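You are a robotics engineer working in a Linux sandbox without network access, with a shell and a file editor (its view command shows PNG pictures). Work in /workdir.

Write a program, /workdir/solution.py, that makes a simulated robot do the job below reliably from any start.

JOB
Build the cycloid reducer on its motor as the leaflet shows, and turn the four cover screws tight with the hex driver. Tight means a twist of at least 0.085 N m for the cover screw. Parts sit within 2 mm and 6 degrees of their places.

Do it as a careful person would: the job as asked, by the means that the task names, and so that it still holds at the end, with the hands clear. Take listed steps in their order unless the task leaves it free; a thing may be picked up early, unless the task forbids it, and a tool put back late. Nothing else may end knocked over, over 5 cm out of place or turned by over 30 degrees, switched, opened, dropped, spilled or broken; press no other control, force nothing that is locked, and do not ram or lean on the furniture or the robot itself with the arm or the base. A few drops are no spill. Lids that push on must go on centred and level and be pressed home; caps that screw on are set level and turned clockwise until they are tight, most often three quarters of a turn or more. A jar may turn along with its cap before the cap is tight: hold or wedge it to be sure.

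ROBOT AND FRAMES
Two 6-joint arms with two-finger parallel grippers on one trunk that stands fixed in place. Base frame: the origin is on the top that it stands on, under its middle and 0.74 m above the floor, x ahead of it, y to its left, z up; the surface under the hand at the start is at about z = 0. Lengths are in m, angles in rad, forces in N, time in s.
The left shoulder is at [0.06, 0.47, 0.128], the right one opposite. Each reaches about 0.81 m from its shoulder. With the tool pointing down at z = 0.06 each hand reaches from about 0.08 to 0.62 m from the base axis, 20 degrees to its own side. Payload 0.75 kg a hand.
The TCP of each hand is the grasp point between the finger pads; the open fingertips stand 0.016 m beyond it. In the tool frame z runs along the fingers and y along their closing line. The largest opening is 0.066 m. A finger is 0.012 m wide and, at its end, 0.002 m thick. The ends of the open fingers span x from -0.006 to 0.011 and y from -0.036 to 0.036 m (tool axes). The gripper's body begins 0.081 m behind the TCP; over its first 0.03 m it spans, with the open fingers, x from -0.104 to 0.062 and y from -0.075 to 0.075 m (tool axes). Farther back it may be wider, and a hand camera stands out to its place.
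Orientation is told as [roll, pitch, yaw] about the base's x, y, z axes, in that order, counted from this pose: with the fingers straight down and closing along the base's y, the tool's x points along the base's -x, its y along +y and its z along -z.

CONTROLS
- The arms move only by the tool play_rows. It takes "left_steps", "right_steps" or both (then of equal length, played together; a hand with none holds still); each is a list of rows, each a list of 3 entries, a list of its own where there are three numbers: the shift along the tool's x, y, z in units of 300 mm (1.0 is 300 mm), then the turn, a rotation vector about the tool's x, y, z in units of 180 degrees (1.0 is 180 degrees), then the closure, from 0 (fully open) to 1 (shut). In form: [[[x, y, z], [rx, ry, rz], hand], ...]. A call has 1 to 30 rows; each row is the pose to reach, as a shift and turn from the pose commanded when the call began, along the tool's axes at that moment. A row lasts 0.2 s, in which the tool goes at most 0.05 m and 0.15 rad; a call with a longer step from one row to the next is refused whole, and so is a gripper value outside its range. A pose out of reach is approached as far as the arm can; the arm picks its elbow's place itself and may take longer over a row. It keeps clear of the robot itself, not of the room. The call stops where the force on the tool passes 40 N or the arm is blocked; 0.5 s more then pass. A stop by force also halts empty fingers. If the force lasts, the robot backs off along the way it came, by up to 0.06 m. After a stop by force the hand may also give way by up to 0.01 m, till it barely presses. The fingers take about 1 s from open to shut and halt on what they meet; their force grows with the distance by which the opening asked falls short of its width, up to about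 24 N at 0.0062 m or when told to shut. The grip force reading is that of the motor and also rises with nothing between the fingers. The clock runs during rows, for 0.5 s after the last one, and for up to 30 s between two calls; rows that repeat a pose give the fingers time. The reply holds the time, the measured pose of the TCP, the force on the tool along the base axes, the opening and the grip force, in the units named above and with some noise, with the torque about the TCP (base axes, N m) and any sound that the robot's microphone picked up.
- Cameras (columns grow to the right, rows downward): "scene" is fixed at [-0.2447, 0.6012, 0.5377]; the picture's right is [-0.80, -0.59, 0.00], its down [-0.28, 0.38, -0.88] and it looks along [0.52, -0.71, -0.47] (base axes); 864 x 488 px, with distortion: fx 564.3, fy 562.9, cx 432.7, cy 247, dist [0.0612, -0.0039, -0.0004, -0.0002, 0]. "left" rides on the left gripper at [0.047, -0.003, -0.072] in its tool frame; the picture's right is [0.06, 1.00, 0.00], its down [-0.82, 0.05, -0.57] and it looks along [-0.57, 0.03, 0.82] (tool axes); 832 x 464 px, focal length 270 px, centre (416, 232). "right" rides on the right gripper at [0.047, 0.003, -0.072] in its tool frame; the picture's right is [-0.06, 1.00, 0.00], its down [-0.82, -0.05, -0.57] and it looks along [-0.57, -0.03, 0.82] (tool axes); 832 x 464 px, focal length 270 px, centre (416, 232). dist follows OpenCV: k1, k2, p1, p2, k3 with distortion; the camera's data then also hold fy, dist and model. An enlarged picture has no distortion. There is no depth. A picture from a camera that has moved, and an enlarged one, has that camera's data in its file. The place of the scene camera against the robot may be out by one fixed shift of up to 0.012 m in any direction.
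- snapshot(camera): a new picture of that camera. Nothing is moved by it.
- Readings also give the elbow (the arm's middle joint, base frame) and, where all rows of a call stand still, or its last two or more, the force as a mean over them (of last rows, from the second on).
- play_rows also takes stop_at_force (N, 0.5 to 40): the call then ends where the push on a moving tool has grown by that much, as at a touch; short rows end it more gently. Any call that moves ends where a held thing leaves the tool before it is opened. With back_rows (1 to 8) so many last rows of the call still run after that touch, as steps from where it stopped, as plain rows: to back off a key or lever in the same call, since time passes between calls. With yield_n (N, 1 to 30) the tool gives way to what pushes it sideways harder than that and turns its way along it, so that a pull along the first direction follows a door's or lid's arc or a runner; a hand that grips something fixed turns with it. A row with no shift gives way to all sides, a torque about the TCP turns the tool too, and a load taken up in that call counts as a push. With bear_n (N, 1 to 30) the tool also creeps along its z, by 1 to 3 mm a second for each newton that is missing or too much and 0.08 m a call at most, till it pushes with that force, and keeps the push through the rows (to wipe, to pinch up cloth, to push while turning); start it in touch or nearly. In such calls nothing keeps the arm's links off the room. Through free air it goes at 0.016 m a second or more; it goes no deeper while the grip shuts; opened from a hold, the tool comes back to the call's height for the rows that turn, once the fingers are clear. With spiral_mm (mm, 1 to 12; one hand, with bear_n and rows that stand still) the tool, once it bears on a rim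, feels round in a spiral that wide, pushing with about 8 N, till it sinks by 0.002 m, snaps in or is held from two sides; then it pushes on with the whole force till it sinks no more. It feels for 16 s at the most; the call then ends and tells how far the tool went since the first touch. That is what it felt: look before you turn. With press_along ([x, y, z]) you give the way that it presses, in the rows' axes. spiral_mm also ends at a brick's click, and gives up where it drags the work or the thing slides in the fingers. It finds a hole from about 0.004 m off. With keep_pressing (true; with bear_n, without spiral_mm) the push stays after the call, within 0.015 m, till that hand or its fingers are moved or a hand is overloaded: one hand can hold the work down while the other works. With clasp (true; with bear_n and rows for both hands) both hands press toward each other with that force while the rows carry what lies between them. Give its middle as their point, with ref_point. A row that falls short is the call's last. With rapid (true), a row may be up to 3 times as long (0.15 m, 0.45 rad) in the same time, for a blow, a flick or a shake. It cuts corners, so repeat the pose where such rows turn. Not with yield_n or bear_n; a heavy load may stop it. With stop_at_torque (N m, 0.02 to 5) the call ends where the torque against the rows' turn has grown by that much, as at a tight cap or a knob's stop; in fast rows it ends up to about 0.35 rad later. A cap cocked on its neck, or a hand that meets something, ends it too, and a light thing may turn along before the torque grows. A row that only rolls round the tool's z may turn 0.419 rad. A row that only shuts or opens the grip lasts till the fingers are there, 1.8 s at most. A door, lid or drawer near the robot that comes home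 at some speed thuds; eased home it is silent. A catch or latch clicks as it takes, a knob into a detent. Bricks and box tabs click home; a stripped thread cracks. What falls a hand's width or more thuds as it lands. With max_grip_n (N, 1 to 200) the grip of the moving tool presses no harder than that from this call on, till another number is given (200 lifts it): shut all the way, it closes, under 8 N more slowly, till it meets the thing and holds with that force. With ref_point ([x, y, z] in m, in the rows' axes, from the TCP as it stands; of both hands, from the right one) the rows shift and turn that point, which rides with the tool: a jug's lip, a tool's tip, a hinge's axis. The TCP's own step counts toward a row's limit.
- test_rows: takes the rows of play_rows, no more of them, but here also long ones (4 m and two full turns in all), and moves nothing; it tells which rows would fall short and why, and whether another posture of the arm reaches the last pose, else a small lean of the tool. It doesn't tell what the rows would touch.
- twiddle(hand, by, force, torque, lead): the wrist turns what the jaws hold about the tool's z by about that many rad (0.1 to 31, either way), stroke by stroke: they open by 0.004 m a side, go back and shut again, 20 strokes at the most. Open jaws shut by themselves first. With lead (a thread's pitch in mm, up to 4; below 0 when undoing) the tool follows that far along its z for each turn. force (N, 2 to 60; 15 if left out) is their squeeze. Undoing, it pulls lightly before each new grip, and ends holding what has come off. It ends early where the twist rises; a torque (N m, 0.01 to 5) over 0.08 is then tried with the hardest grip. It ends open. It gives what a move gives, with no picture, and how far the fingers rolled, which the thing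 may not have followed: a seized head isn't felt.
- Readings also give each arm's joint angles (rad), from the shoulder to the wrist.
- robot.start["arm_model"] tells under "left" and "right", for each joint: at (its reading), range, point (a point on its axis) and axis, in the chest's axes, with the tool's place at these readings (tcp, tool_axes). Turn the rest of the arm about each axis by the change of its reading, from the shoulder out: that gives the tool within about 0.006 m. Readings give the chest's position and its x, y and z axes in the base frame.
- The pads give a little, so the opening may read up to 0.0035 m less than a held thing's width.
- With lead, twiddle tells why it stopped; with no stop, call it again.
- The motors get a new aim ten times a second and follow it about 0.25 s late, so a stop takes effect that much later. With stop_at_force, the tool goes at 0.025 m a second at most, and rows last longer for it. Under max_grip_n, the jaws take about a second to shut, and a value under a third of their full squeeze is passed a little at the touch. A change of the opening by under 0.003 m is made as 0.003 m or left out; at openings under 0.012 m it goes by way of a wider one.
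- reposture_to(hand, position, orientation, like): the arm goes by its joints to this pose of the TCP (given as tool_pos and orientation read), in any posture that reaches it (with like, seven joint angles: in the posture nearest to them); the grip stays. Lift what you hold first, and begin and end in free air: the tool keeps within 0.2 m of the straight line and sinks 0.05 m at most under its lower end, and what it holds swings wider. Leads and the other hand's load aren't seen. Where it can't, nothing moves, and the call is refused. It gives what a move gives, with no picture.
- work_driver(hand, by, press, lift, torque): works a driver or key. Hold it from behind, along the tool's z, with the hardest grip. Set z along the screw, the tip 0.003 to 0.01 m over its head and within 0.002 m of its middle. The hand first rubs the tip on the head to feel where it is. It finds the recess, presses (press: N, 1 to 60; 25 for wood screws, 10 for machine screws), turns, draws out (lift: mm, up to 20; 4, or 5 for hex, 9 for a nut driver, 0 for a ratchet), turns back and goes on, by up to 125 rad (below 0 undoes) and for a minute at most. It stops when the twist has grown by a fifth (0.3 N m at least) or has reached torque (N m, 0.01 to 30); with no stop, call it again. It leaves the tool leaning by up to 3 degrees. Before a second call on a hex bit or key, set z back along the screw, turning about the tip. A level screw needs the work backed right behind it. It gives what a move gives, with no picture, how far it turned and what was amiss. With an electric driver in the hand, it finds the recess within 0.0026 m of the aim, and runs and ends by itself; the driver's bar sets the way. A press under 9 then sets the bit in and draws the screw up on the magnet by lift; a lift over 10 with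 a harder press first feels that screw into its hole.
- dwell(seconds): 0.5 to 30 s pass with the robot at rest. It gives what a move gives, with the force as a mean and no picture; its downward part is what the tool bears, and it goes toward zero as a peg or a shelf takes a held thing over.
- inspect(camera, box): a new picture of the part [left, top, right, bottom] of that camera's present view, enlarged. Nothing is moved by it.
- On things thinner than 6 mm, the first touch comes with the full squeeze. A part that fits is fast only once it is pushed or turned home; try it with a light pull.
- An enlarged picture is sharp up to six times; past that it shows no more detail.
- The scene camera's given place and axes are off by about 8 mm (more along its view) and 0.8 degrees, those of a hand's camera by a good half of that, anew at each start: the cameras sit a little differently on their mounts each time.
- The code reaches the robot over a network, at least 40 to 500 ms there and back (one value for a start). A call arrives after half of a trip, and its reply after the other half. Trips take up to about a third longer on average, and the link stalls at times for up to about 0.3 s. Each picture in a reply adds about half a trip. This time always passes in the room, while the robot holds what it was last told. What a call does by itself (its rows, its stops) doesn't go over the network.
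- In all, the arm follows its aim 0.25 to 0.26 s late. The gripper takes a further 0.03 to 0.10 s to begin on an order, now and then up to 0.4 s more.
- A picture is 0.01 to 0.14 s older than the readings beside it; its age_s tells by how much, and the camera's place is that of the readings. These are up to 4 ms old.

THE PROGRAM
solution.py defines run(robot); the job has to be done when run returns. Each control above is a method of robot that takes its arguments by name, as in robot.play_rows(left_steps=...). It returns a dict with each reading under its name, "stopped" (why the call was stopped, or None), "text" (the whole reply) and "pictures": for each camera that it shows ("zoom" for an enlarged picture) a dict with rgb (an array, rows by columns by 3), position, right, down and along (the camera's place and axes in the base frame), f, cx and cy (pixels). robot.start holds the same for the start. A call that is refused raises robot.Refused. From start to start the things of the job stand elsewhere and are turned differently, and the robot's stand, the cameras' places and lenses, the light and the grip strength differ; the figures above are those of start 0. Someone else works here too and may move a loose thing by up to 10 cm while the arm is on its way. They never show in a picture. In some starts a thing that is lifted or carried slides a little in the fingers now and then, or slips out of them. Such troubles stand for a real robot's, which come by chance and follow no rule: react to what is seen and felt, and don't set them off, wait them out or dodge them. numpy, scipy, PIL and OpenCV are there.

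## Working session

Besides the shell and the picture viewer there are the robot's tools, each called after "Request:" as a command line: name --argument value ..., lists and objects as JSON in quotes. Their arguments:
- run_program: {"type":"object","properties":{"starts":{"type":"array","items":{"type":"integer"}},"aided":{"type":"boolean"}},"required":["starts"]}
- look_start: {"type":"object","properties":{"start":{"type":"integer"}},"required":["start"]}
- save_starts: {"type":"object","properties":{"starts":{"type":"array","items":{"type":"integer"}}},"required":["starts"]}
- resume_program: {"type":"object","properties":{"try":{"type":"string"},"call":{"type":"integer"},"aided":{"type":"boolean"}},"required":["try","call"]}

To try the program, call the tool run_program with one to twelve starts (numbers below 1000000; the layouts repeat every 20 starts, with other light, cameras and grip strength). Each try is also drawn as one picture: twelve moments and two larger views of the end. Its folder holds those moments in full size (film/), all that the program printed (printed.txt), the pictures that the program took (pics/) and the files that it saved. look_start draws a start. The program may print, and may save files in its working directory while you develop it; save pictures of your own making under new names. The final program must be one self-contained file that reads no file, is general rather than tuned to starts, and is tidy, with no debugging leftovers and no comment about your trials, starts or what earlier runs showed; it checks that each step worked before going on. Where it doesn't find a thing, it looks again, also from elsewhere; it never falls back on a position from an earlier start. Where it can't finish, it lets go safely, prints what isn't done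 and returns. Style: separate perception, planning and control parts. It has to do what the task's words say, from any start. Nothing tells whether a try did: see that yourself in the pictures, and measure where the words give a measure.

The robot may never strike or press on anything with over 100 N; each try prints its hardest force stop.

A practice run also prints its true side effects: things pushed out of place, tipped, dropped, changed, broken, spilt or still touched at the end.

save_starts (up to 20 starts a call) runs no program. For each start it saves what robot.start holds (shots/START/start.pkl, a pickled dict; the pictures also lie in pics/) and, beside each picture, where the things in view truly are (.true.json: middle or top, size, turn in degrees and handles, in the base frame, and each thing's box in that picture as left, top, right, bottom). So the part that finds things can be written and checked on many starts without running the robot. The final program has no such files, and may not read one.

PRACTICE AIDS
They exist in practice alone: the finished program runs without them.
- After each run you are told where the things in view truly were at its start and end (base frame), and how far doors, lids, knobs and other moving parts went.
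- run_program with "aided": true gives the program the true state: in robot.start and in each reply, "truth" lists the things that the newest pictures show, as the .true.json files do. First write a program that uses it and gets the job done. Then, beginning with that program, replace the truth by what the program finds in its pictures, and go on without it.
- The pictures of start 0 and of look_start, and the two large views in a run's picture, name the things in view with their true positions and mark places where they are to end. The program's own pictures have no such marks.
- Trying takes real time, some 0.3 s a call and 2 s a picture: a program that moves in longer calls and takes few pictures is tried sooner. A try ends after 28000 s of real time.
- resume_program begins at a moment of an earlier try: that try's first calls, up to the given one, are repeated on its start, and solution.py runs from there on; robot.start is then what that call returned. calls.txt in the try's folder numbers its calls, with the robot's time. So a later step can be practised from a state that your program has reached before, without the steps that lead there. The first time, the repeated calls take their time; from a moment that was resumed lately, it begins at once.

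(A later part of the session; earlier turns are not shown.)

```bash
cd /workdir && cat src/f_arm.py src/g_cell.py
```

```text
# ======================================================================================
# Control: one arm with its hand and camera
# ======================================================================================


class Trouble(Exception):
    """A step did not go as planned."""


class Stopped(Trouble):
    """The robot ended a move early."""


class Arm:
    """Moves one arm.  Poses are those of the real fingers; aim is the pose last commanded, as it is read.

    load is the thing in the fingers and held its pose in the hand's frame.
    last_free is the last pose to which the hand was lowered without being held up.
    The place that comes with a picture is off from the readings by lens_shift, which is fixed in the base frame.
    """

    def __init__(self, robot, side):
        self.robot, self.side, self.chain = robot, side, Chain(side)
        self.note(robot.start)
        self.aim, self.sought, self.aim_known = self.chain.command(self.angles), self.angles, False
        self.closure, self.trim = 0.0, np.zeros(6)
        self.lens = View(robot.start["pictures"][side])
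        seat = np.array([47.5, -2.85 * self.chain.outward, -71.6]) * MM
        self.lens_shift = self.lens.camera[:3, 3] - apply(self.reading, seat)
        self.mount = self.given_mount = inverse(self.reading) @ shifted(self.lens.camera, -self.lens_shift)
        self.load, self.held, self.last_free, self.parked = None, None, None, False

    def note(self, reply):
        turn = Rotation.from_euler("xyz", reply[self.side + "_orientation"]).as_matrix() @ FINGERS_DOWN
        self.opening, self.squeeze = reply[self.side + "_grip_width"], reply[self.side + "_gripper_force"]
        self.upthrust, self.twist = reply[self.side + "_force"][2], reply[self.side + "_torque"][2]
        self.angles = np.delete(reply[self.side + "_joint angles"], 2)
        self.read(pose(reply[self.side + "_tool_pos"], turn))
        return reply

    def read(self, reading):
        angles = self.chain.angles(reading)
        self.reading, self.angles = reading, self.angles if angles is None else angles

    @property
    def hand(self):
        return self.chain.true_hand(self.angles)

    def posture(self, hand):
        angles = self.chain.reach(hand)
        if angles is None:
            raise Trouble("a pose is beyond the %s arm's reach" % self.side)
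        return angles

    def play(self, aims, **options):
        """Commands these poses, in rows that are short enough."""
        rows = []
        for last, aim in zip([self.aim] + aims, aims):
            step = difference(aim, last)
            count = math.ceil(max(norm(step[:3]) / 0.048, norm(step[3:]) / 0.145, 1))
            rows += [between(last, aim, (k + 1) / count) for k in range(count)]
        while rows:
            twists = []
            while rows and len(twists) < 30 and (not twists or norm(twists[-1][3:]) < 2.6):
                last = rows.pop(0)
                twists.append(pose_twist(inverse(self.aim) @ last))
            steps = [[(twist[:3] / 0.3).tolist(), (twist[3:] / math.pi).tolist(), self.closure] for twist in twists]
            reply = self.note(self.robot.play_rows(**{self.side + "_steps": steps}, **options))
            self.aim = last
            if reply["stopped"] or "out of reach" in reply["text"]:
                self.aim = self.reading if "now the measured" in reply["text"] else self.chain.command(self.angles)
                self.sought, self.aim_known = self.angles, False
                raise Stopped(reply["stopped"] or "the %s arm fell short" % self.side)

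    def move(self, postures, press=0.0, point=(0, 0, 0), **options):
        """Goes through these joint angles row by row, making up for the joints' sag and friction."""
        aims = [self.chain.command(angles, np.clip((angles - earlier) / 0.002, -1, 1), force, point)
                for angles, earlier, force in zip(postures, [self.sought] * 3 + postures, press * np.ones(len(postures)))]
        self.sought, self.parked = postures[-1], False
        self.play([pose(aim[:3, 3] + self.trim[:3], rot(self.trim[3:]) @ aim[:3, :3]) for aim in aims], **options)

    def astray(self):
        """Whether, in free air, the hand is farther off its command than its soft joints explain."""
        off = difference(self.chain.hand(self.sought), self.reading) + self.trim
        return norm(off[:3]) > 0.01 or norm(off[3:]) > 2.5 * DEG

    def renew_aim(self):
        """Orders the present pose outright, so that the commanded pose is known."""
        aim = self.chain.command(self.angles)
        turn = Rotation.from_matrix(aim[:3, :3] @ FINGERS_DOWN).as_euler("xyz")
        self.note(self.robot.reposture_to(hand=self.side, position=aim[:3, 3].tolist(), orientation=turn.tolist(),
                                          like=np.insert(self.angles, 2, 0).tolist()))
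        self.aim, self.aim_known, self.sought = aim, True, self.angles

    def travel(self, obstacles, goal):
        """Goes to these joint angles round the obstacles."""
        if not self.aim_known or self.astray():  # an overload between calls resets the command without a word
            self.renew_aim()
        load = apply(self.held, self.load.kind.points) if self.load else None
        corners = plan_route(obstacles, self.chain, self.angles, goal, self.opening, load)
        if corners is None:
            raise Trouble("no clear way for the %s arm" % self.side)
        postures = [self.angles]
        for corner in corners:
            postures += row_steps(self.chain, postures[-1], corner) + [corner]
        self.sought, self.trim = self.angles, np.zeros(6)
        self.move(postures)

    def glide(self, hand, step=0.008, **options):
        """Goes straight to a pose, by at most this shift a row."""
        start = self.chain.true_hand(self.sought)
        way = difference(hand, start)
        count = math.ceil(max(norm(way[:3]) / step, norm(way[3:]) / 0.1, 1) - 1e-6)
        self.move([self.posture(between(start, hand, (k + 1) / count)) for k in range(count)], **options)

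    def rise(self, height):
        """Goes straight up, and toward the shoulder where the arm is too short for that."""
        self.glide(self.chain.true_hand(raised(self.chain, self.sought, height)))

    def sink(self, hand, height):
        """Comes down to this height over a pose by stages, and at each makes up for what the joints are off."""
        for extra, gain in ((0.009, 0.8), (0.004, 0.5), (0.0, 0.35)):
            goal = shifted(hand, (height + extra) * UP)
            self.sought = self.angles
            self.glide(goal, 0.003)
            self.trim += gain * difference(goal, self.hand)

    def height_over(self, hand):
        return self.hand[2, 3] - hand[2, 3]

    def lower(self, hand, beyond=0.0, step=0.003, firm=False):
        """Goes down to a pose, or that much beyond, or till it meets something; gives the height that is left."""
        height = min(self.chain.true_hand(self.sought)[2, 3] - hand[2, 3], self.height_over(hand) + 0.001)
        self.last_free, leeway = self.hand, 0.35 * firm * self.chain.backlash(self.angles)
        with contextlib.suppress(Stopped):
            while height > -beyond:
                height, before = max(height - step, -beyond), self.height_over(hand)
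                self.glide(shifted(hand, height * UP), 0.001)
                moved = before - self.height_over(hand) > 0.4 * step
                if moved:
                    self.last_free = self.hand
                if self.height_over(hand) - height > leeway + (step + 0.002 if moved else max(1.1 * step, 0.0026)):
                    break
        return self.height_over(hand)

    def circle(self, hand, point, radius, force):
        """Circles over a pose, at the present height, while this point of the hand presses straight down."""
        middle = shifted(hand, (self.height_over(hand) - 0.001) * UP)
        sizes = np.r_[np.linspace(0.3, 1, 6), np.ones(6), np.linspace(1, 0, 8)]
        self.move([self.posture(shifted(middle, size * radius * level(0.8 * k))) for k, size in enumerate(sizes)],
                  force, point)
        return self.height_over(hand)

    def push(self, hand, point):
        """Presses this point of the hand down toward a pose, the harder the less it gives."""
        force, enough = 8, 35
        with contextlib.suppress(Stopped):
            while force <= enough and self.upthrust < 33:
                before = self.height_over(hand)
                self.glide(shifted(hand, max(before - 0.003, 0) * UP), 0.001, press=force, point=point)
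                if before - self.height_over(hand) < 0.0015:
                    force += 3
                elif self.height_over(hand) < 0.002:
                    enough = min(force + 12, enough)

    def grip(self, opening):
        closure = float(np.clip(1 - opening / FULL_OPENING, 0, 1))
        if closure != self.closure:
            self.closure = closure
            self.play([self.aim])

    def picture(self, box):
        view = View(self.robot.inspect(camera=self.side, box=[float(edge) for edge in box])["pictures"]["zoom"])
        self.read(shifted(view.camera, -self.lens_shift) @ inverse(self.given_mount))
        view.camera = self.hand @ self.mount
        block_fingers(view, self.hand, self.opening)
        return view

    def look(self, point, radius):
        """An enlarged picture of what lies within radius of this point."""
        local = apply(inverse(self.hand @ self.mount), point)
        size = np.array([self.lens.width, self.lens.height])
        half = size / 2 / np.clip(size[1] / 2 * local[2] ** 2 / norm(local) / radius / self.lens.f, 1, 6)
        middle = np.clip(self.lens.pixels(local), half, size - half)
        return self.picture([*(middle - half), *(middle + half)])

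    def find_mount(self):
        """Finds the camera's seat on the hand from where it sees the open fingertips."""
        view = self.picture([187, 20, 645, 275.4])
        fit = fit_fingers(view, self.hand, self.opening)
        if fit.share > 0.8:
            self.mount = inverse(fit.pose) @ view.camera
        return fit.share > 0.8


# ======================================================================================
# Control: both arms in the scene, and going to look at things
# ======================================================================================


class Cell:
    """Both arms, what they know of the scene, and the hand poses at which something went wrong."""

    def __init__(self, robot):
        self.arms = [Arm(robot, "left"), Arm(robot, "right")]
        self.scene, self.setbacks, self.active = Scene(), [], self.arms[0]

    def planner(self, thing):
        return Planner(self.scene, self.arms, thing, self.setbacks)

    def park(self, arm):
        if not arm.parked:
            self.active = arm
            home = pose([0.3, 0.44 * arm.chain.outward, 0.32], hand_rotation(0))
            arm.travel(self.scene.obstacles(arm.load), arm.posture(home))
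            arm.parked = True

    def go(self, arm, angles):
        """Takes one arm to these joint angles, with the other out of its way."""
        self.park(self.arms[arm is self.arms[0]])
        self.active = arm
        arm.travel(self.scene.obstacles(arm.load), angles)


class Scout:
    """Takes the cameras to where they see what is needed, and keeps the scene up to date."""

    WIDE = [187, 0, 645, 255.4]
    FAR_VIEWS = [(0, -0.2, 0.27), (0.8, -0.1, 0.27), (-0.8, -0.1, 0.27), (0, -0.5, 0.29)]
    NEAR_VIEWS = [(0, -0.6, 0.19), (0.7, -0.5, 0.2), (1.2, -0.6, 0.19), (1.6, 0, 0.19), (0.5, 0.3, 0.2), (0, 0, 0.17),
                  (-0.5, 0.3, 0.2), (-1.6, 0, 0.19), (-1.2, -0.6, 0.19), (-0.7, -0.5, 0.2)]

    def __init__(self, cell):
        self.cell, self.scene, self.calibration, self.surveys = cell, cell.scene, None, 0

    def survey(self):
        """Pictures of the whole bench, each time from other places, as (arm, joint angles, view)."""
        aside, self.surveys = (0, 0.06, -0.03, 0.12)[self.surveys % 4], self.surveys + 1
        shots = []
        for arm in sorted(self.cell.arms, key=lambda arm: arm.parked):
            for angles in survey_postures(arm.chain, aside):
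                self.cell.go(arm, angles)
                arm.grip(FULL_OPENING)
                view = arm.picture(self.WIDE)
                shots.append((arm, arm.angles, view))
        return shots

    @staticmethod
    def views(shots):
        """The views, placed by what is known of the arms by now."""
        for arm, angles, view in shots:
            view.camera = arm.chain.true_hand(angles) @ arm.mount
        return [view for _, _, view in shots]

    def find_mount(self, arm):
        for x, y in ((0.3, 0.44), (0.24, 0.3), (0.34, 0.34), (0.2, 0.2), (0.3, 0.2)):
            self.cell.go(arm, arm.posture(pose([x, y * arm.chain.outward, 0.32], hand_rotation(0, 0.15))))
            if arm.find_mount():
                return
        raise Trouble("the %s camera doesn't make out its fingers" % arm.side)

    def calibrate(self, arm, motor, vantages):
        """Looks at the motor, believed to be at this pose, from several sides; tells how often it was made out."""
        shape, obstacles, before = motor_shape(), self.scene.obstacles(), self.calibration.count(arm.chain)
        for yaw, pitch, distance in vantages:
            rotation = hand_rotation(heading(motor[:3, 3] - arm.chain.shoulder) + yaw, pitch)
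            angles = vantage(arm.chain, arm.mount, motor[:3, 3], rotation, distance)
            if strain(arm.chain, angles) < 0.5 and obstacles.arm_gap(arm.chain, angles, FULL_OPENING) > 0.015:
                self.cell.go(arm, angles)
                reach, sweep = ((0.055, 6.2), (0.02, 0.2), (0.008, 0.1))[min(self.calibration.count(arm.chain), 2)]
                view = arm.look(motor[:3, 3], 0.067 + reach)
                fit = fit_motor(view, shape, motor, reach, sweep)
                if fit.share > 0.45:
                    self.calibration.add(arm.chain, arm.angles, fit)
                    motor = self.calibration.motor
        return self.calibration.count(arm.chain) - before

    def get_bearings(self):
        """Finds the cameras' seats, the arms' errors, the fixtures and the parts."""
        arms = self.cell.arms
        self.calibration = Calibration([arm.chain for arm in arms])
        for arm in arms:
            self.find_mount(arm)
        for _ in range(2):
            shots = self.survey()
            for _, place in spot(self.views(shots), "motor")[:2]:
                for arm in sorted(arms, key=lambda arm: arm.parked):
                    if self.calibration.count(arm.chain) < 2:
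                        known = self.calibration.motor
                        self.calibrate(arm, shifted(place, PLATE_HEIGHT * UP) if known is None else known, self.FAR_VIEWS)
            if all(self.calibration.count(arm.chain) for arm in arms) and self.scene.find_fixtures(self.views(shots)):
                break
        else:
            raise Trouble("the motor, the driver, the rack or the leaflet was not found")
        self.scene.fixtures["motor"] = self.calibration.motor
        if not all([self.calibrate(arm, self.calibration.motor, self.NEAR_VIEWS) for arm in arms]):
            raise Trouble("the motor was not made out from close by")
        self.scene.fixtures["motor"] = self.calibration.motor
        self.scene.find_fixtures(self.views(shots))
        self.scene.find_parts(self.views(shots))

    def face(self, thing, preferred=None):
        """Takes an arm to where it has a free view of a thing; gives that arm."""
        kind, obstacles = thing.kind, self.scene.obstacles()
        pitches = (-0.75, -0.6, -0.45) if kind in (FLANGE, DRIVER) else (0, -0.2, 0.2, -0.4, 0.4, -0.6)
        point = obstacles.above(np.array([*thing.middle[:2], apply(thing.pose, kind.points)[:, 2].max()]))
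        for arm in sorted(self.cell.arms, key=lambda arm: (arm is not preferred, norm(arm.chain.shoulder - point))):
            angles = choose_vantage(obstacles, arm, point, 0.13 + 1.2 * min(kind.size, 0.05), pitches, self.cell.setbacks)
            if angles is not None:
                self.cell.go(arm, angles)
                arm.grip(FULL_OPENING)
                return arm
        raise Trouble("no clear view of the %s" % kind.name)

    def observe(self, thing, preferred=None):
        """Measures the pose of a thing that rests somewhere."""
        kind = thing.kind
        fit = fit_fallen(self.face(thing, preferred).look(thing.middle, kind.size + 0.014), kind, thing.pose, 0.012)
        if fit.share < 0.55:
            thing.doubts += 1
            raise Trouble("the %s is not where it was seen" % kind.name)
        thing.pose = shifted(fit.pose, max(-apply(fit.pose, kind.points)[:, 2].min(), 0) * UP)

    def check_hold(self, arm):
        """Measures how the load lies in the fingers."""
        kind = arm.load.kind
        view = arm.look(apply(arm.hand @ arm.held, kind.middle), kind.size + 0.008)
        fit = fit_held(view, kind, arm.hand, arm.held)
        if fit.share < 0.7 and kind is not DRIVER:
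            fit = fit_held(view, kind, arm.hand, arm.held, 2.5)
        if fit.share < (0.42 if kind in (FLANGE, DRIVER) else 0.5):
            raise Trouble("the %s does not lie in the fingers as it should" % kind.name)
        arm.held = inverse(arm.hand) @ fit.pose

    @staticmethod
    def look_past_load(arm, point, radius):
        view = arm.look(point, radius)
        for block in placed(arm.load.kind.slabs, arm.hand @ arm.held) if arm.load else ():
            view.block(view.project(slab_points([block])), view.f / 150)
        return view

    def sight(self, arm, seat):
        """The pose of a seat on the motor, as this arm finds it in its present posture."""
        motor = self.scene.fixtures["motor"]
        fit = fit_assembly(self.look_past_load(arm, apply(motor, seat[:3, 3]), 0.055), self.scene.assembly(), motor)
        return (fit.pose if fit.share > 0.4 and fit.count > 100 else motor) @ seat

    def sight_hole(self, arm, seat):
        """The pose of a screw's seat, going by the hole in the cover."""
        seen = self.sight(arm, seat)
        mouth = apply(seen, (COVER_TOP - seat[2, 3]) * UP)
        fit = fit_hole(self.look_past_load(arm, mouth, 0.012), mouth, 0.0012)
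        shift = fit.pose[:3, 3] - mouth
        return shifted(seen, shift) if fit.share > 0.6 and fit.count > 20 and norm(shift) < 0.0018 else seen
```

```bash
cd /workdir && cat src/h_fit.py src/z_run.py
```

```text
# ======================================================================================
# Control: taking, setting down and fitting
# ======================================================================================


class Fitter:
    """Moves things with the fingers."""

    def __init__(self, cell, scout):
        self.cell, self.scene, self.scout = cell, cell.scene, scout

    def take(self, arm, thing, grasp):
        kind, opening = thing.kind, grasp.width + PLAY
        clear = apply(thing.pose, kind.points)[:, 2].max() - apply(thing.pose @ grasp.hand, TIP_CORNERS)[:, 2].min() + 0.003
        hover = max(HOVER, clear + 0.014)
        arm.grip(opening)
        self.cell.go(arm, arm.posture(shifted(thing.pose @ grasp.hand, hover * UP)))
        fit = fit_resting(arm.look(thing.middle, kind.size + 0.008), kind, thing.pose, 0.005)
        if fit.share < (0.35 if kind is DRIVER else 0.5):
            raise Trouble("the %s is not under the fingers" % kind.name)
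        thing.pose = fit.pose
        hand = thing.pose @ grasp.hand
        arm.sink(hand, clear)
        if arm.lower(hand, 0.001 if kind is SCREW else 0.0, firm=True) > 0.004:
            raise Trouble("the fingers met something above the %s" % kind.name)
        held = inverse(arm.hand) @ thing.pose
        arm.grip(0)
        if not min(kind.width, grasp.width) - 0.0035 < arm.opening < grasp.width + 0.0025:
            raise Trouble("the fingers missed the %s" % kind.name)
        arm.load, arm.held = thing, shifted(held, (0, inverse(grasp.hand)[1, 3] - held[1, 3], 0))
        thing.seated = False
        if kind is BEARING and thing.on_motor:  # caught askew, it would lift the flange: turn it level first
            righted = turned(thing.pose, thing.middle, rot_vector(turn_onto(thing.pose[:3, 2], UP)))
            arm.glide(shifted(righted, 0.007 * UP) @ inverse(arm.held), 0.001)
        arm.rise(hover)

    def release(self, arm):
        """Eases the push, lets the load go where it is, and draws back."""
        sought = arm.chain.true_hand(arm.sought)
        arm.glide(shifted(sought, max(arm.hand[2, 3] - sought[2, 3] - 0.0007, 0) * UP))
        thing, arm.load = arm.load, None
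        thing.pose = arm.hand @ arm.held
        arm.grip(arm.opening + PLAY)
        tips = apply(arm.hand, TIP_CORNERS)[:, 2].min()
        arm.rise(max(HOVER, apply(thing.pose, thing.kind.points)[:, 2].max() - tips + 0.015))

    def set_down(self, arm, target):
        """Sets the load down on the bench in this pose."""
        thing, hand = arm.load, target @ inverse(arm.held)
        self.cell.go(arm, arm.posture(shifted(hand, HOVER * UP)))
        arm.sink(hand, 0.006)
        arm.lower(hand, 0.002)
        self.release(arm)
        thing.pose = target

    @staticmethod
    def coax(arm, hand, slack):
        """Lowers the load to this pose of the hand, circling where it catches; tells whether it got there."""
        if arm.load.kind is SCREW:
            return arm.lower(hand, 0.001, 0.002) <= slack
        efforts, left, tries = ((0.0025, 5), (0.003, 8)), arm.lower(hand), 0
        while left > slack and tries < len(efforts):
            before, left, tries = left, arm.circle(hand, arm.held[:3, 3], *efforts[tries]), tries + 1
            if before - left > 0.002:
                left, tries = arm.lower(hand), 0
        return left <= slack

    def insert(self, arm, seat, place):
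        """Lowers the load to its place on the motor, trying round about where it does not go in; gives its pose."""
        aim, holds = Aim(0.7 * MM), []
        for _ in range(12):
            self.scout.check_hold(arm)
            holds.append(arm.held)
            if seat.kind is SCREW and angle_between(holds[0][:3, 2], arm.held[:3, 2]) > 7 * DEG:
                raise Trouble("the screw has turned in the fingers")
            target = (self.scout.sight_hole if seat.kind is SCREW else self.scout.sight)(arm, place)
            hand = shifted(target, aim.shift) @ inverse(arm.held)
            arm.sink(hand, seat.entry + 0.003)
            if self.coax(arm, hand, seat.slack):
                return target
            aim.learn(apply(arm.last_free, arm.held[:3, 3]) - target[:3, 3], False)
            arm.glide(shifted(hand, seat.rise * UP))
        raise Trouble("the %s does not go in" % seat.kind.name)

    @staticmethod
    def centre_ring(arm, hand):
        """Circles with the bearing on the end of its shaft till it is past the chamfer."""
        for radius, force in ((0.002, 5), (0.003, 7), (0.0035, 9)):
            if arm.circle(hand, arm.held[:3, 3], radius, force) < 0.026:
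                break

    def press_home(self, thing, seat):
        """Pushes a ring down its shaft with both fingertips, one on its high side; gives the arm that did it."""
        slant = thing.pose[:3, 2] * (1, 1, 0)
        targets = [(20 * abs(slant @ target[:3, 0]), target) for target in (seat @ turn for turn in thing.kind.turns())]
        plan = self.cell.planner(thing).press(targets, 0.032)
        if plan.arm is None:
            raise Trouble("no arm can press the %s" % thing.kind.name)
        arm, left = plan.arm, apply(thing.pose, thing.kind.points)[:, 2].max() - thing.kind.height - seat[2, 3]
        self.cell.go(arm, arm.posture(shifted(plan.target @ plan.grasp.hand, (left + HOVER) * UP)))
        arm.grip(plan.grasp.width)
        hand = self.scout.sight(arm, inverse(self.scene.fixtures["motor"]) @ plan.target) @ plan.grasp.hand
        arm.sink(hand, left + 0.004)
        arm.lower(hand)
        arm.push(hand, TIP_CORNERS.mean(0))
        arm.glide(shifted(hand, (arm.height_over(hand) + HOVER) * UP), 0.005)
        return arm

    def true_cam(self):
        """Looks whether the disc has turned the cam on its shaft, and nudges the disc sideways till it is true."""
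        disc, seat = self.scene.seated(DISC)[0], self.scene.fixtures["motor"] @ CAM_SEAT
        targets = [seat @ pose(-0.005 * UP, rot_z(turn)) for turn in (0, -0.4, 0.4)]
        plan = self.cell.planner(disc).press([(0.0, target) for target in targets], DISC.width + PLAY)
        if plan.arm is None:
            raise Trouble("no arm can reach the cam")
        arm, grasp = plan.arm, inverse(seat) @ plan.target @ plan.grasp.hand
        self.cell.go(arm, arm.posture(shifted(seat @ grasp, HOVER * UP)))
        arm.grip(plan.grasp.width)
        seat, reaches = self.scout.sight(arm, CAM_SEAT), {1: 0.0035, -1: 0.0035}
        hand = seat @ grasp
        for tries in range(16):
            twist = cam_twist(arm.look(apply(seat, CAM.height * UP), 0.015), seat)
            if abs(twist) < (2.5 + 0.12 * tries) * DEG:
                return arm.rise(HOVER)
            if not tries:
                arm.sink(hand, 0.008)
                arm.lower(hand)
            way = 1 if twist < 0 else -1
            reaches[way] += 0.0004
            arm.move([arm.posture(shifted(hand, way * share * reaches[way] * hand[:3, 1]))
                      for share in (0.4, 0.7, 0.9, 1, 1, 1, 0.5, 0, 0)])
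        raise Trouble("the cam does not turn")

    def settle(self, arm, thing, seat, target):
        """Looks at a part that was let go over its seat, pressing it if it is the bearing; True once it is home."""
        kind, motor = thing.kind, self.scene.fixtures["motor"]
        for _ in range(5):
            fit = fit_placed(arm.look(apply(target, kind.middle), kind.size + 0.012), kind, target, seat.slack)
            if fit.share < (0.6 if kind is SCREW else 0.4):
                if kind is SCREW:
                    thing.pose = kind.resting(apply(target, (COVER_TOP - seat.pose[2, 3]) * UP), 0, kind.tilts[0])
                return False
            thing.pose, off = fit.pose, inverse(target) @ fit.pose
            slant = angle_between(off[:3, 2], UP)
            if off[2, 3] < 0.0015 and slant < (7 if kind is SCREW else 5) * DEG:
                twist = heading(off[:3, 0]) if kind.period else 0.0
                thing.pose, thing.seated = motor @ seat.pose @ pose(rotation=rot_z(twist)), True
            if thing.seated or kind is not BEARING or slant > 12 * DEG:
                return thing.seated
            arm = self.press_home(thing, target)
        raise Trouble("the bearing does not go down")

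    def fetch(self, seat):
        """Takes up a part for this seat, by way of better places on the bench if need be; gives its target."""
        motor = self.scene.fixtures["motor"]
        target, rise = motor @ seat.pose, seat.rise
        plans = [(self.cell.planner(thing).direct(target, rise), thing) for thing in self.scene.loose(seat.kind)]
        plan, thing = min(plans, key=lambda pair: (not pair[1].on_motor, pair[0].cost))
        for _ in range(4):
            self.scout.observe(thing, plan.arm)
            plan, final = self.cell.planner(thing).plan(target, rise)
            if plan.arm is None:
                break
            self.take(plan.arm, thing, plan.grasp)
            if final:
                self.cell.go(plan.arm, plan.arm.posture(shifted(plan.target, rise * UP) @ inverse(plan.arm.held)))
                return plan.arm, inverse(motor) @ plan.target
            self.set_down(plan.arm, plan.target)
        raise Trouble("no way to bring the %s to its seat" % seat.kind.name)

    def fit(self, seat):
        """Brings a part to its seat, unless one turns out to be there already, and makes sure that it is home."""
        for thing in self.scene.loose(seat.kind):
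            if thing.on_motor:
                arm = self.scout.face(thing)
                if self.settle(arm, thing, seat, self.scout.sight(arm, seat.pose)):
                    return
        arm, place = self.fetch(seat)
        thing, target = arm.load, self.insert(arm, seat, place)
        if seat.kind is BEARING:
            self.centre_ring(arm, target @ inverse(arm.held))
        self.release(arm)
        if not self.settle(arm, thing, seat, target):
            raise Trouble("the %s is not on its seat" % seat.kind.name)

# ======================================================================================
# The job
# ======================================================================================


class Job:
    def __init__(self, robot):
        self.robot, self.cell = robot, Cell(robot)
        self.scene, self.scout = self.cell.scene, Scout(self.cell)
        self.fitter = Fitter(self.cell, self.scout)
        self.driver = Driver(self.cell, self.scout, self.fitter)
        self.unsure, self.cam_true = False, False

    def persist(self, step, tries):
        """Runs a step; after trouble it backs off and tries again."""
        for _ in range(tries):
            try:
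                return step()
            except (Trouble, self.robot.Refused) as trouble:
                print("Trying again, since", trouble)
                with contextlib.suppress(Trouble, self.robot.Refused):
                    self.back_off()
        raise Trouble("too many tries")

    def back_off(self):
        """Remembers where it went wrong, and lifts the hand off whatever it touches."""
        arm, self.unsure = self.cell.active, True
        self.cell.setbacks.append((arm, arm.hand))
        if arm.load and (arm.opening < 0.6 * arm.load.kind.width or arm.squeeze < 3):
            self.scene.things.remove(arm.load)
            arm.load = None
        if not arm.load:
            arm.grip(max(arm.opening, FULL_OPENING * (1 - arm.closure)) + PLAY * (arm.closure == 1))
        if arm.hand[2, 3] < 0.25:
            arm.rise(HOVER)

    def empty_hands(self):
        for arm in self.cell.arms:
            if arm.load:
                plan = self.cell.planner(arm.load).put_away(arm)
                if plan.arm is None:
                    raise Trouble("no place to set the %s down" % arm.load.kind.name)
                self.fitter.set_down(arm, plan.target)

    def fit_next(self, kind):
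        self.empty_hands()
        if self.unsure or not self.scene.loose(kind):
            self.scene.find_parts(self.scout.views(self.scout.survey()))
            self.unsure = False
        if not self.scene.loose(kind):
            raise Trouble("no %s is to be seen" % kind.name)
        self.fitter.fit(self.scene.next_seat(kind))

    def fit_all(self, kind):
        while len(self.scene.seated(kind)) < kind.count:
            self.cell.setbacks.clear()
            self.persist(lambda: self.fit_next(kind), 10)

    def tighten_all(self):
        """Tightens the screws crosswise, and comes back to those that gave too much trouble."""
        screws = self.scene.seated(SCREW)
        screws = screws[::2] + screws[1::2]
        for screw in screws * 2:
            if not screw.tight:
                others = [other for other in screws if other is not screw and not other.tight]
                self.cell.setbacks.clear()
                with contextlib.suppress(Trouble):
                    self.persist(lambda: self.driver.tighten([screw, *others]), 5)

    def build(self):
        self.persist(self.scout.get_bearings, 6)
        for kind in PARTS:
            self.fit_all(kind)
            if kind is DISC and not self.scene.seated(FLANGE):
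                with contextlib.suppress(Trouble):
                    self.persist(self.fitter.true_cam, 2)
                    self.cam_true = True
        self.tighten_all()

    def park_both(self):
        for arm in sorted(self.cell.arms, key=lambda arm: arm is not self.cell.active):
            self.cell.park(arm)

    def leave(self):
        """Puts the driver into its stand and anything that is still held on the bench, and draws the arms back."""
        for step in (self.driver.stow, self.empty_hands, self.park_both):
            with contextlib.suppress(Trouble):
                self.persist(step, 4)

    def undone(self):
        missing = {kind: kind.count - len(self.scene.seated(kind)) for kind in PARTS}
        faults = ["%s: %d of %d not fitted" % (kind.name, count, kind.count) for kind, count in missing.items() if count]
        slack = SCREW.count - sum(screw.tight for screw in self.scene.seated(SCREW))
        if slack:
            faults.append("screw: %d of %d not tight" % (slack, SCREW.count))
        if not self.cam_true:
            faults.append("the cam is not known to be set true")
        if self.scene.tool and not self.scene.tool.seated:
            faults.append("the driver is not back in its stand")
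        return faults + ["the %s is still in the hand" % arm.load.kind.name for arm in self.cell.arms if arm.load]


def run(robot):
    job = Job(robot)
    with contextlib.suppress(Trouble):
        job.build()
    job.leave()
    print("Not done: " + "; ".join(job.undone()) if job.undone() else "The reducer is built and its screws are tight.")
```

```bash
cd /workdir && cat src/i_drive.py src/d_chain.py src/d_chain2.py
```

```text
# ======================================================================================
# Control: driving the screws
# ======================================================================================

THREAD_PITCH = 1.0 * MM
SOCKET_DEPTH = 3.6 * MM
SOCKET_PLAY = 4 * DEG
LEAD_IN = 7 * DEG
TIGHT_TWIST = 0.24
STRAIGHTEN = 0.6


class Socket:
    """The socket in a screw's head: where its rim is, the yaw at which the bit fits, and how far it has yet to sink."""

    def __init__(self, top, yaw, left):
        self.top, self.yaw, self.left, self.turned = top, yaw, left, 0.0

    @property
    def nearly_down(self):
        return self.left < 0.0017

    def follow(self, yaw):
        """Takes in that the screw was turned to this yaw."""
        sunk = (self.yaw - yaw) / (2 * math.pi) * THREAD_PITCH
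        self.turned += self.yaw - yaw
        self.top, self.yaw, self.left = self.top - sunk * UP, yaw, self.left - sunk

    def wind_back(self, high):
        """Takes for its yaw the greatest one, up to high, at which the bit fits too."""
        self.yaw = high - (high - self.yaw) % SIXTH


class Driver:
    """Works the hex driver stroke by stroke.  first_hold is how it lay in the hand when it was taken.

    twists are the joint angles and the torques read so far while turning the present screw.
    """

    def __init__(self, cell, scout, fitter):
        self.cell, self.scene, self.scout, self.fitter = cell, cell.scene, scout, fitter
        self.first_hold, self.aim, self.twists = None, None, []

    @property
    def arm(self):
        return next((arm for arm in self.cell.arms if arm.load and arm.load.kind is DRIVER), None)

    @property
    def tip(self):
        return apply(self.arm.hand, self.arm.held[:3, 3])

    def hand_for(self, tip, yaw):
        return pose(tip, rot_z(yaw)) @ inverse(self.arm.held)

    def slipped(self):
        moved = pose_twist(inverse(self.first_hold) @ self.arm.held)
        return norm(moved[3:]) > 8 * DEG or abs(moved[2]) > 0.007

    def span(self, screw):
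        return stroke_span(self.scene.obstacles(self.scene.tool), self.arm.chain, self.arm.held, screw.top)

    def guide(self, top, stations, press=0.0, straighten=0.0, **options):
        """Takes the bit through stations, each a yaw and the height (mm) of its tip over a point.

        With straighten, the hand leans so as to undo that share of the driver's slip in the fingers.
        """
        arm = self.arm
        grasp = inverse(straightened(arm.held, self.first_hold, straighten))
        arm.move([arm.posture(pose(top + height * MM * UP, rot_z(yaw)) @ grasp) for yaw, height in stations],
                 press, arm.held[:3, 3], **options)

    def go_beside(self, point, yaw):
        """Brings the bit next to a point, so that the camera has a free view of it."""
        arm, hand = self.arm, self.hand_for(point, yaw)
        ahead = unit((point - apply(hand, arm.mount[:3, 3])) * (1, 1, 0))
        self.cell.go(arm, arm.posture(shifted(hand, 0.022 * UP - 0.03 * ahead + 0.014 * np.cross(UP, ahead))))
        self.scout.check_hold(arm)

    def poise(self, point, yaw):
        """Brings the bit's tip exactly over a point, and close to it."""
        self.arm.sink(self.hand_for(point, yaw), 0.004)
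        self.arm.sought = self.arm.angles

    def equip(self, screws):
        """Sees to it that an arm holds the driver in a way that suits the first of these screws."""
        if self.arm and (self.slipped() or not self.span(screws[0])):
            self.stow()
        if not self.arm:
            tool, heads = self.scene.tool, [screw.top for screw in screws]
            self.scout.observe(tool)
            plan = plan_driver(self.scene.obstacles(tool), self.cell.arms, tool.pose, heads, self.cell.setbacks)
            if plan.arm is None:
                raise Trouble("no way to bring the driver to the screw")
            self.first_hold = inverse(plan.grasp.hand)
            self.fitter.take(plan.arm, tool, plan.grasp)
            self.scout.check_hold(plan.arm)
            self.first_hold = plan.arm.held

    def enter_stand(self, mouth, yaw):
        """Sets the bit down on the stand till it finds the hole; gives where that is."""
        arm, aim = self.arm, Aim(0.55 * MM)
        self.cell.go(arm, arm.posture(self.hand_for(mouth + 0.016 * UP, yaw)))
        for _ in range(20):
            shift = aim.shift
            self.poise(mouth + shift, yaw)
            self.guide(mouth + shift, [(yaw, z) for z in (3, 2, 1, 0, -1, -2, -3, -4, -5, -5)])
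            if self.tip[2] < mouth[2] - 0.0025:
                return mouth + shift
            aim.learn((shift + self.tip - mouth) / 2, False)
            self.guide(mouth + shift, [(yaw, z) for z in (-1, 3, 7, 11, 16)])
            self.scout.check_hold(arm)
        raise Trouble("the bit does not find the hole in the stand")

    def stow(self):
        """Puts the driver, if it is held, back into its stand as it stood."""
        arm, tool = self.arm, self.scene.tool
        if not arm:
            return
        mouth, yaw = apply(tool.pose, STAND_DEPTH * UP), heading(tool.pose[:3, 0])
        self.go_beside(mouth, yaw)
        fit = fit_hole(arm.look(mouth, 0.02), mouth, 0.005)
        foot = self.enter_stand(fit.pose[:3, 3] if fit.share > 0.6 else mouth, yaw) - STAND_DEPTH * UP
        if arm.lower(self.hand_for(foot, yaw), firm=True) > 0.005:
            raise Trouble("the driver does not go down in its stand")
        self.fitter.release(arm)
        tool.pose = pose(foot, rot_z(yaw))
        fit = fit_resting(arm.look(tool.middle, DRIVER.size + 0.012), DRIVER, tool.pose, 0.005, 0.3)
        if fit.share < 0.35:
            raise Trouble("the driver is not to be seen in its stand")
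        tool.pose, tool.seated = pose(foot, rot_z(heading(fit.pose[:3, 0]))), True

    def sight(self, screw, low, high):
        """Measures a screw's head from beside the driver, with this at one yaw after another if need be."""
        arm, motor = self.arm, self.scene.fixtures["motor"]
        place = pose([*apply(inverse(motor), screw.top)[:2], TIGHT_HEIGHT])
        for yaw, least in zip(np.linspace(high, low, 4), (0.6, 0.55, 0.5, 0.45)):
            self.go_beside(screw.top, yaw)
            tight = self.scout.sight(arm, place)
            view = arm.look(screw.top, 0.02)
            fit = fit_seated(view, SCREW, tight, np.arange(0, 0.008, 0.0015))
            if fit.share > least:
                left = fit.pose[2, 3] - tight[2, 3]
                screw.pose = motor @ shifted(place, left * UP)
                return Socket(apply(fit.pose, SCREW.height * UP), heading(fit_socket(view, fit.pose).pose[:3, 0]), left)
        raise Trouble("a screw's head is not to be seen")

    def set_bit(self, socket):
        """Presses the bit onto the head, turning it through the socket's play; True if it went in."""
        shift, yaw = self.aim.shift, socket.yaw
        self.poise(socket.top + shift, yaw + LEAD_IN)
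        stations = [(yaw + LEAD_IN, z) for z in (3, 1, -1, -2, -2)] + [(yaw + a * DEG, -2) for a in (5, 3, 1, -1, -2)]
        self.guide(socket.top + shift, stations, np.r_[0, 0, 0, 3, 7, [10] * 5])
        felt = self.tip - socket.top
        entered = felt[2] < -0.6 * SOCKET_DEPTH
        self.aim.learn((shift + felt) / 2, entered)
        if entered:
            socket.top = socket.top + 0.4 * (felt[2] + SOCKET_DEPTH) * UP
        else:
            socket.follow(yaw - SOCKET_PLAY)
        return entered

    def resists(self):
        """Whether the twist that is read now is well over those read before in like postures."""
        arm = self.arm
        self.twists.append((arm.angles, arm.twist))
        usual = np.median([twist for _, twist in self.twists]) + 0.1
        alike = [twist for angles, twist in self.twists if norm(angles - arm.angles) < 0.15]
        return arm.twist > min(usual, *alike) + TIGHT_TWIST

    def turn(self, socket, end):
        """Turns the screw clockwise, by short steps near the end of its thread; True as soon as it resists."""
        arm, start = self.arm, socket.yaw - 2 * DEG
        step, row = (0.27, 0.07) if socket.nearly_down else (6, 0.125)
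        marks = np.linspace(start, end, math.ceil((start - end) / step) + 1)
        for high, low in zip(marks, marks[1:]):
            stations = [(yaw, -2) for yaw in np.linspace(high, low, math.ceil((high - low) / row) + 1)[1:]]
            try:
                self.guide(socket.top + self.aim.shift, stations, 6, STRAIGHTEN, stop_at_torque=TIGHT_TWIST)
                resisted = self.resists()
            except Stopped as stop:
                if "torque" not in str(stop):
                    raise
                arm.renew_aim()
                resisted = True
            if resisted:
                socket.follow(low + wrap(heading((arm.hand @ arm.held)[:3, 0]) - low, 2 * math.pi) + 3 * SOCKET_PLAY)
                return True
            socket.follow(low + SOCKET_PLAY)
        return False

    def draw_out(self, socket):
        """Takes the twist off the bit and lifts it, waggling it the more, the longer it sticks in the socket."""
        waggle = list(zip((0, 0, 0, 1, 1, 0, -1, -1, 0, 1, 0), (-3, -3, -2, -1, 0, 1, 2, 3, 4, 5, 5)))
        for swing in np.array([2, 4, 6, 8, 10]) * DEG:
            self.guide(socket.top + self.aim.shift, [(socket.yaw + way * swing, z) for way, z in waggle])
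            if self.tip[2] > socket.top[2] + 0.001:
                return self.arm.rise(0.011)
        raise Trouble("the bit sticks in a screw")

    def return_stroke(self, socket, high):
        """Draws the bit out of the socket and takes it back to where the next stroke begins."""
        start = socket.yaw
        socket.wind_back(high)
        back = np.linspace(start, socket.yaw + LEAD_IN, math.ceil((socket.yaw - start) / 0.135) + 2)
        stations = [(start, z) for z in (-2, -2, 2, 6, 10, 14)] + [(yaw, 15) for yaw in back]
        self.guide(socket.top + self.aim.shift, stations, np.r_[4, np.zeros(len(stations) - 1)], STRAIGHTEN)
        if self.tip[2] < socket.top[2] + 0.005:
            self.draw_out(socket)

    def reaches(self, socket, low, high):
        """Whether the arm is long enough for the next stroke, as the driver lies in the hand by now."""
        chain, ends = self.arm.chain, (self.hand_for(socket.top + 0.016 * UP, yaw) for yaw in (low, high + LEAD_IN))
        return all(angles is not None and angles[2] > chain.BEND + 0.12 for angles in map(chain.reach, ends))

    def work(self, socket, low, high):
        """Makes strokes between these yaws for as long as that goes well; True once the screw resists."""
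        arm, misses, resisted = self.arm, 0, False
        socket.wind_back(high)
        self.cell.go(arm, arm.posture(self.hand_for(socket.top + 0.016 * UP, socket.yaw + LEAD_IN)))
        while not resisted and misses < 2 and socket.left > -0.002 and not self.slipped() and self.reaches(socket, low, high):
            misses = 0 if self.set_bit(socket) else misses + 1
            resisted = not misses and self.turn(socket, low)
            if resisted:
                self.draw_out(socket)
            else:
                self.return_stroke(socket, high)
            self.scout.check_hold(arm)
        return resisted

    def tighten(self, screws):
        """Turns the first of these screws till, with its head seen to be down, it resists from the outset."""
        screw, self.aim, self.twists = screws[0], Aim(0.8 * MM), []
        lowest, stalls = math.inf, 0
        while stalls < 8:
            self.equip(screws)
            span = self.span(screw)
            if not span:
                raise Trouble("no room to turn the driver")
            socket = self.sight(screw, *span)
            lowest, stalls = (socket.left, 0) if socket.left < lowest - 0.0004 else (lowest, stalls + 1)
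            down = socket.nearly_down
            if self.work(socket, *span) and down and socket.turned < 40 * DEG:
                screw.tight = True
                return
        raise Trouble("a screw does not get tight")

# ======================================================================================
# Planning: the arm's chain of joints
# ======================================================================================


class Chain:
    """Base, shoulder, elbow, forearm roll, wrist pitch and spin, signed as they are read."""

    UPPER, FORE, HAND, BEND = 0.30585, 0.30, 0.1997, 0.196
    LOW = np.array([-3.054, -1.815, 0.035, -3.054, -1.833, -3.054])
    HIGH = np.array([3.054, 1.222, 3.107, 3.054, 2.199, 3.054])
    GIVE = np.array([0, 10.9, 10.5, 40.6, 14.9, 0]) * 1e-3
    FRICTION = np.array([2.4, 3.3, 6.7, 3.1, 3.4, 2.7]) * 1e-3
    LOAD_FRICTION = np.array([0, 0.56, 0.07, 0.2, 0.2, 0])

    def __init__(self, side):
        self.outward = 1 if side == "left" else -1
        self.shoulder = np.array([0.06, 0.47 * self.outward, 0.128])
        self.signs = np.array([-self.outward, 1, 1, -self.outward, 1, -self.outward])
        self.swivel, self.offsets, self.tip = 0.0, np.zeros(6), np.zeros(6)

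    def frames(self, angles):
        """The hand's pose, and a point on each joint's axis with the direction of that axis."""
        q = np.asarray(angles) * self.signs
        base = rot_z(q[0])
        fore = base @ rot_y(q[1] + q[2])
        rolled = fore @ rot_z(q[3])
        hand = rolled @ rot_y(q[4]) @ rot_z(q[5])
        elbow = self.shoulder + self.UPPER * (base @ rot_y(q[1] + self.BEND))[:, 2]
        wrist = elbow + self.FORE * fore[:, 2]
        points = np.array([self.shoulder, self.shoulder, elbow, wrist, wrist, wrist])
        axes = np.array([UP, base[:, 1], base[:, 1], fore[:, 2], rolled[:, 1], hand[:, 2]]) * self.signs[:, None]
        return pose(wrist + self.HAND * hand[:, 2], hand), points, axes

    def hand(self, angles):
        return self.frames(angles)[0]

    def lags(self, angles, press=0.0, point=(0, 0, 0)):
        """By what angles the soft joints trail their command through load, and through friction,
        while this point of the hand presses straight down with a force (N)."""
        hand, points, axes = self.frames(angles)
        levers = hand[:3, 3] - points + 1.89 * (points[3] - points) - press / 2.3 * (apply(hand, point) - points)
        levers[:2] += 1.82 * (points[2] - points[:2])
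        sag = self.GIVE * np.cross(axes, levers)[:, 2]
        return sag, self.FRICTION + self.LOAD_FRICTION * np.abs(sag)

    def command(self, angles, senses=0.0, press=0.0, point=(0, 0, 0)):
        """The pose to command so that the joints come to these angles, moving in these senses (-1 to 1)."""
        sag, drag = self.lags(angles, press, point)
        return self.hand(angles + sag + senses * drag)

    def backlash(self, angles):
        """How far up or down friction can hold the hand off its command."""
        hand, points, axes = self.frames(angles)
        return np.abs(np.cross(axes, hand[:3, 3] - points)[:, 2]) @ self.lags(angles)[1]

    def angles(self, hand):
        """The joint angles for a pose of the hand, elbow up; None beyond the arm's length."""
        wrist = hand[:3, 3] - self.HAND * hand[:3, 2] - self.shoulder
        bend = (wrist @ wrist - self.UPPER ** 2 - self.FORE ** 2) / (2 * self.UPPER * self.FORE)
        if abs(bend) >= 1:
            return None
        bend, base = math.acos(bend), heading(wrist)
        lean = math.atan2(math.hypot(*wrist[:2]), wrist[2])
        lean -= math.atan2(self.FORE * math.sin(bend), self.UPPER + self.FORE * math.cos(bend))
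        rest = (rot_z(base) @ rot_y(lean + bend)).T @ hand[:3, :3]
        return self.signs * [base, lean - self.BEND, bend + self.BEND, math.atan2(rest[1, 2], rest[0, 2]),
                             math.acos(min(1.0, rest[2, 2])), math.atan2(rest[2, 1], -rest[2, 0])]

    def true_frames(self, angles):
        """The frames as they really are at these readings: the arm is off by a swivel about the trunk,
        by an offset in each joint and by a twist at the fingertips."""
        hand, points, axes = self.frames(angles + self.offsets)
        swivel = rot_z(self.swivel)
        return pose(rotation=swivel) @ hand @ twist_pose(self.tip), points @ swivel.T, axes @ swivel.T

    def true_hand(self, angles):
        return self.true_frames(angles)[0]

    def reach(self, hand):
        """The readings at which the fingers really have this pose; None where they can't."""
        angles = self.angles(pose(rotation=rot_z(-self.swivel)) @ hand @ inverse(twist_pose(self.tip)))
        return None if angles is None else angles - self.offsets


class Calibration:
    """Finds both arms' errors, and the motor's place, from the views that they had of it."""

    ARM_SPREAD = np.r_[np.array([1.5, 1.0, 1.0, 1.0, 3.0, 3.0, 3.0]) * DEG, [0.7 * MM] * 3, [0.25 * DEG] * 3]
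    VIEW_SPREAD = np.r_[[0.25 * MM] * 3, [0.1 * DEG] * 3]

    def __init__(self, chains):
        self.chains, self.sightings, self.motor = chains, [], None
        for chain in chains:
            chain.swivel, chain.offsets, chain.tip = 0.0, np.zeros(6), np.zeros(6)

    def count(self, chain):
        return sum(sighting[0] is chain for sighting in self.sightings)

    def add(self, chain, angles, fit):
        """Takes in a fit of the motor that was made with the arm at these angles."""
        if self.motor is None:
            self.motor = pose([*fit.pose[:2, 3], PLATE_HEIGHT], rot_z(heading(fit.pose[:3, 0])))
        spread = np.linalg.inv(fit.information + np.eye(6)) + np.diag(self.VIEW_SPREAD ** 2)
        self.sightings.append((chain, angles, inverse(chain.true_hand(angles)) @ fit.pose, np.linalg.inv(spread)))
        for width in (1e4, 100, 30, 12):
            self.refine(width)

    def refine(self, width):
        """One step of least squares, in which views that miss by much more than width count for little."""
        stiffness = np.r_[np.tile(self.ARM_SPREAD ** -2.0, 2), 1, 1, 1]
        values = np.concatenate([np.r_[c.swivel, c.offsets, c.tip] for c in self.chains] + [np.zeros(3)])
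        matrix, pull = np.diag(stiffness), stiffness * values
        turn = self.motor[:3, :3]
        for chain, angles, in_hand, information in self.sightings:
            hand, points, axes = chain.true_frames(angles)
            seen = hand @ in_hand
            miss = pose_twist(inverse(self.motor) @ seen)
            points, axes = np.vstack([0 * UP, points, [hand[:3, 3]] * 3]), np.vstack([UP, axes, hand[:3, :3].T])
            turns = np.hstack([np.cross(axes, seen[:3, 3] - points) @ turn, axes @ turn])
            shifts = np.hstack([hand[:3, :3].T @ turn, np.zeros((3, 3))])
            rows, first = np.zeros((29, 6)), 13 * self.chains.index(chain)
            rows[first:first + 13] = np.vstack([turns[:7], shifts, turns[7:]])
            rows[26:] = -np.eye(6)[[0, 1, 5]]
            weighted = rows @ information / (1 + miss @ information @ miss / width)
            matrix += weighted @ rows.T
            pull += weighted @ miss
        values -= np.linalg.solve(matrix, pull)
        for chain, errors in zip(self.chains, values[:26].reshape(2, 13)):
            chain.swivel, chain.offsets, chain.tip = errors[0], errors[1:7], errors[7:]
        self.motor = self.motor @ pose([*values[26:28], 0], rot_z(values[28]))
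```

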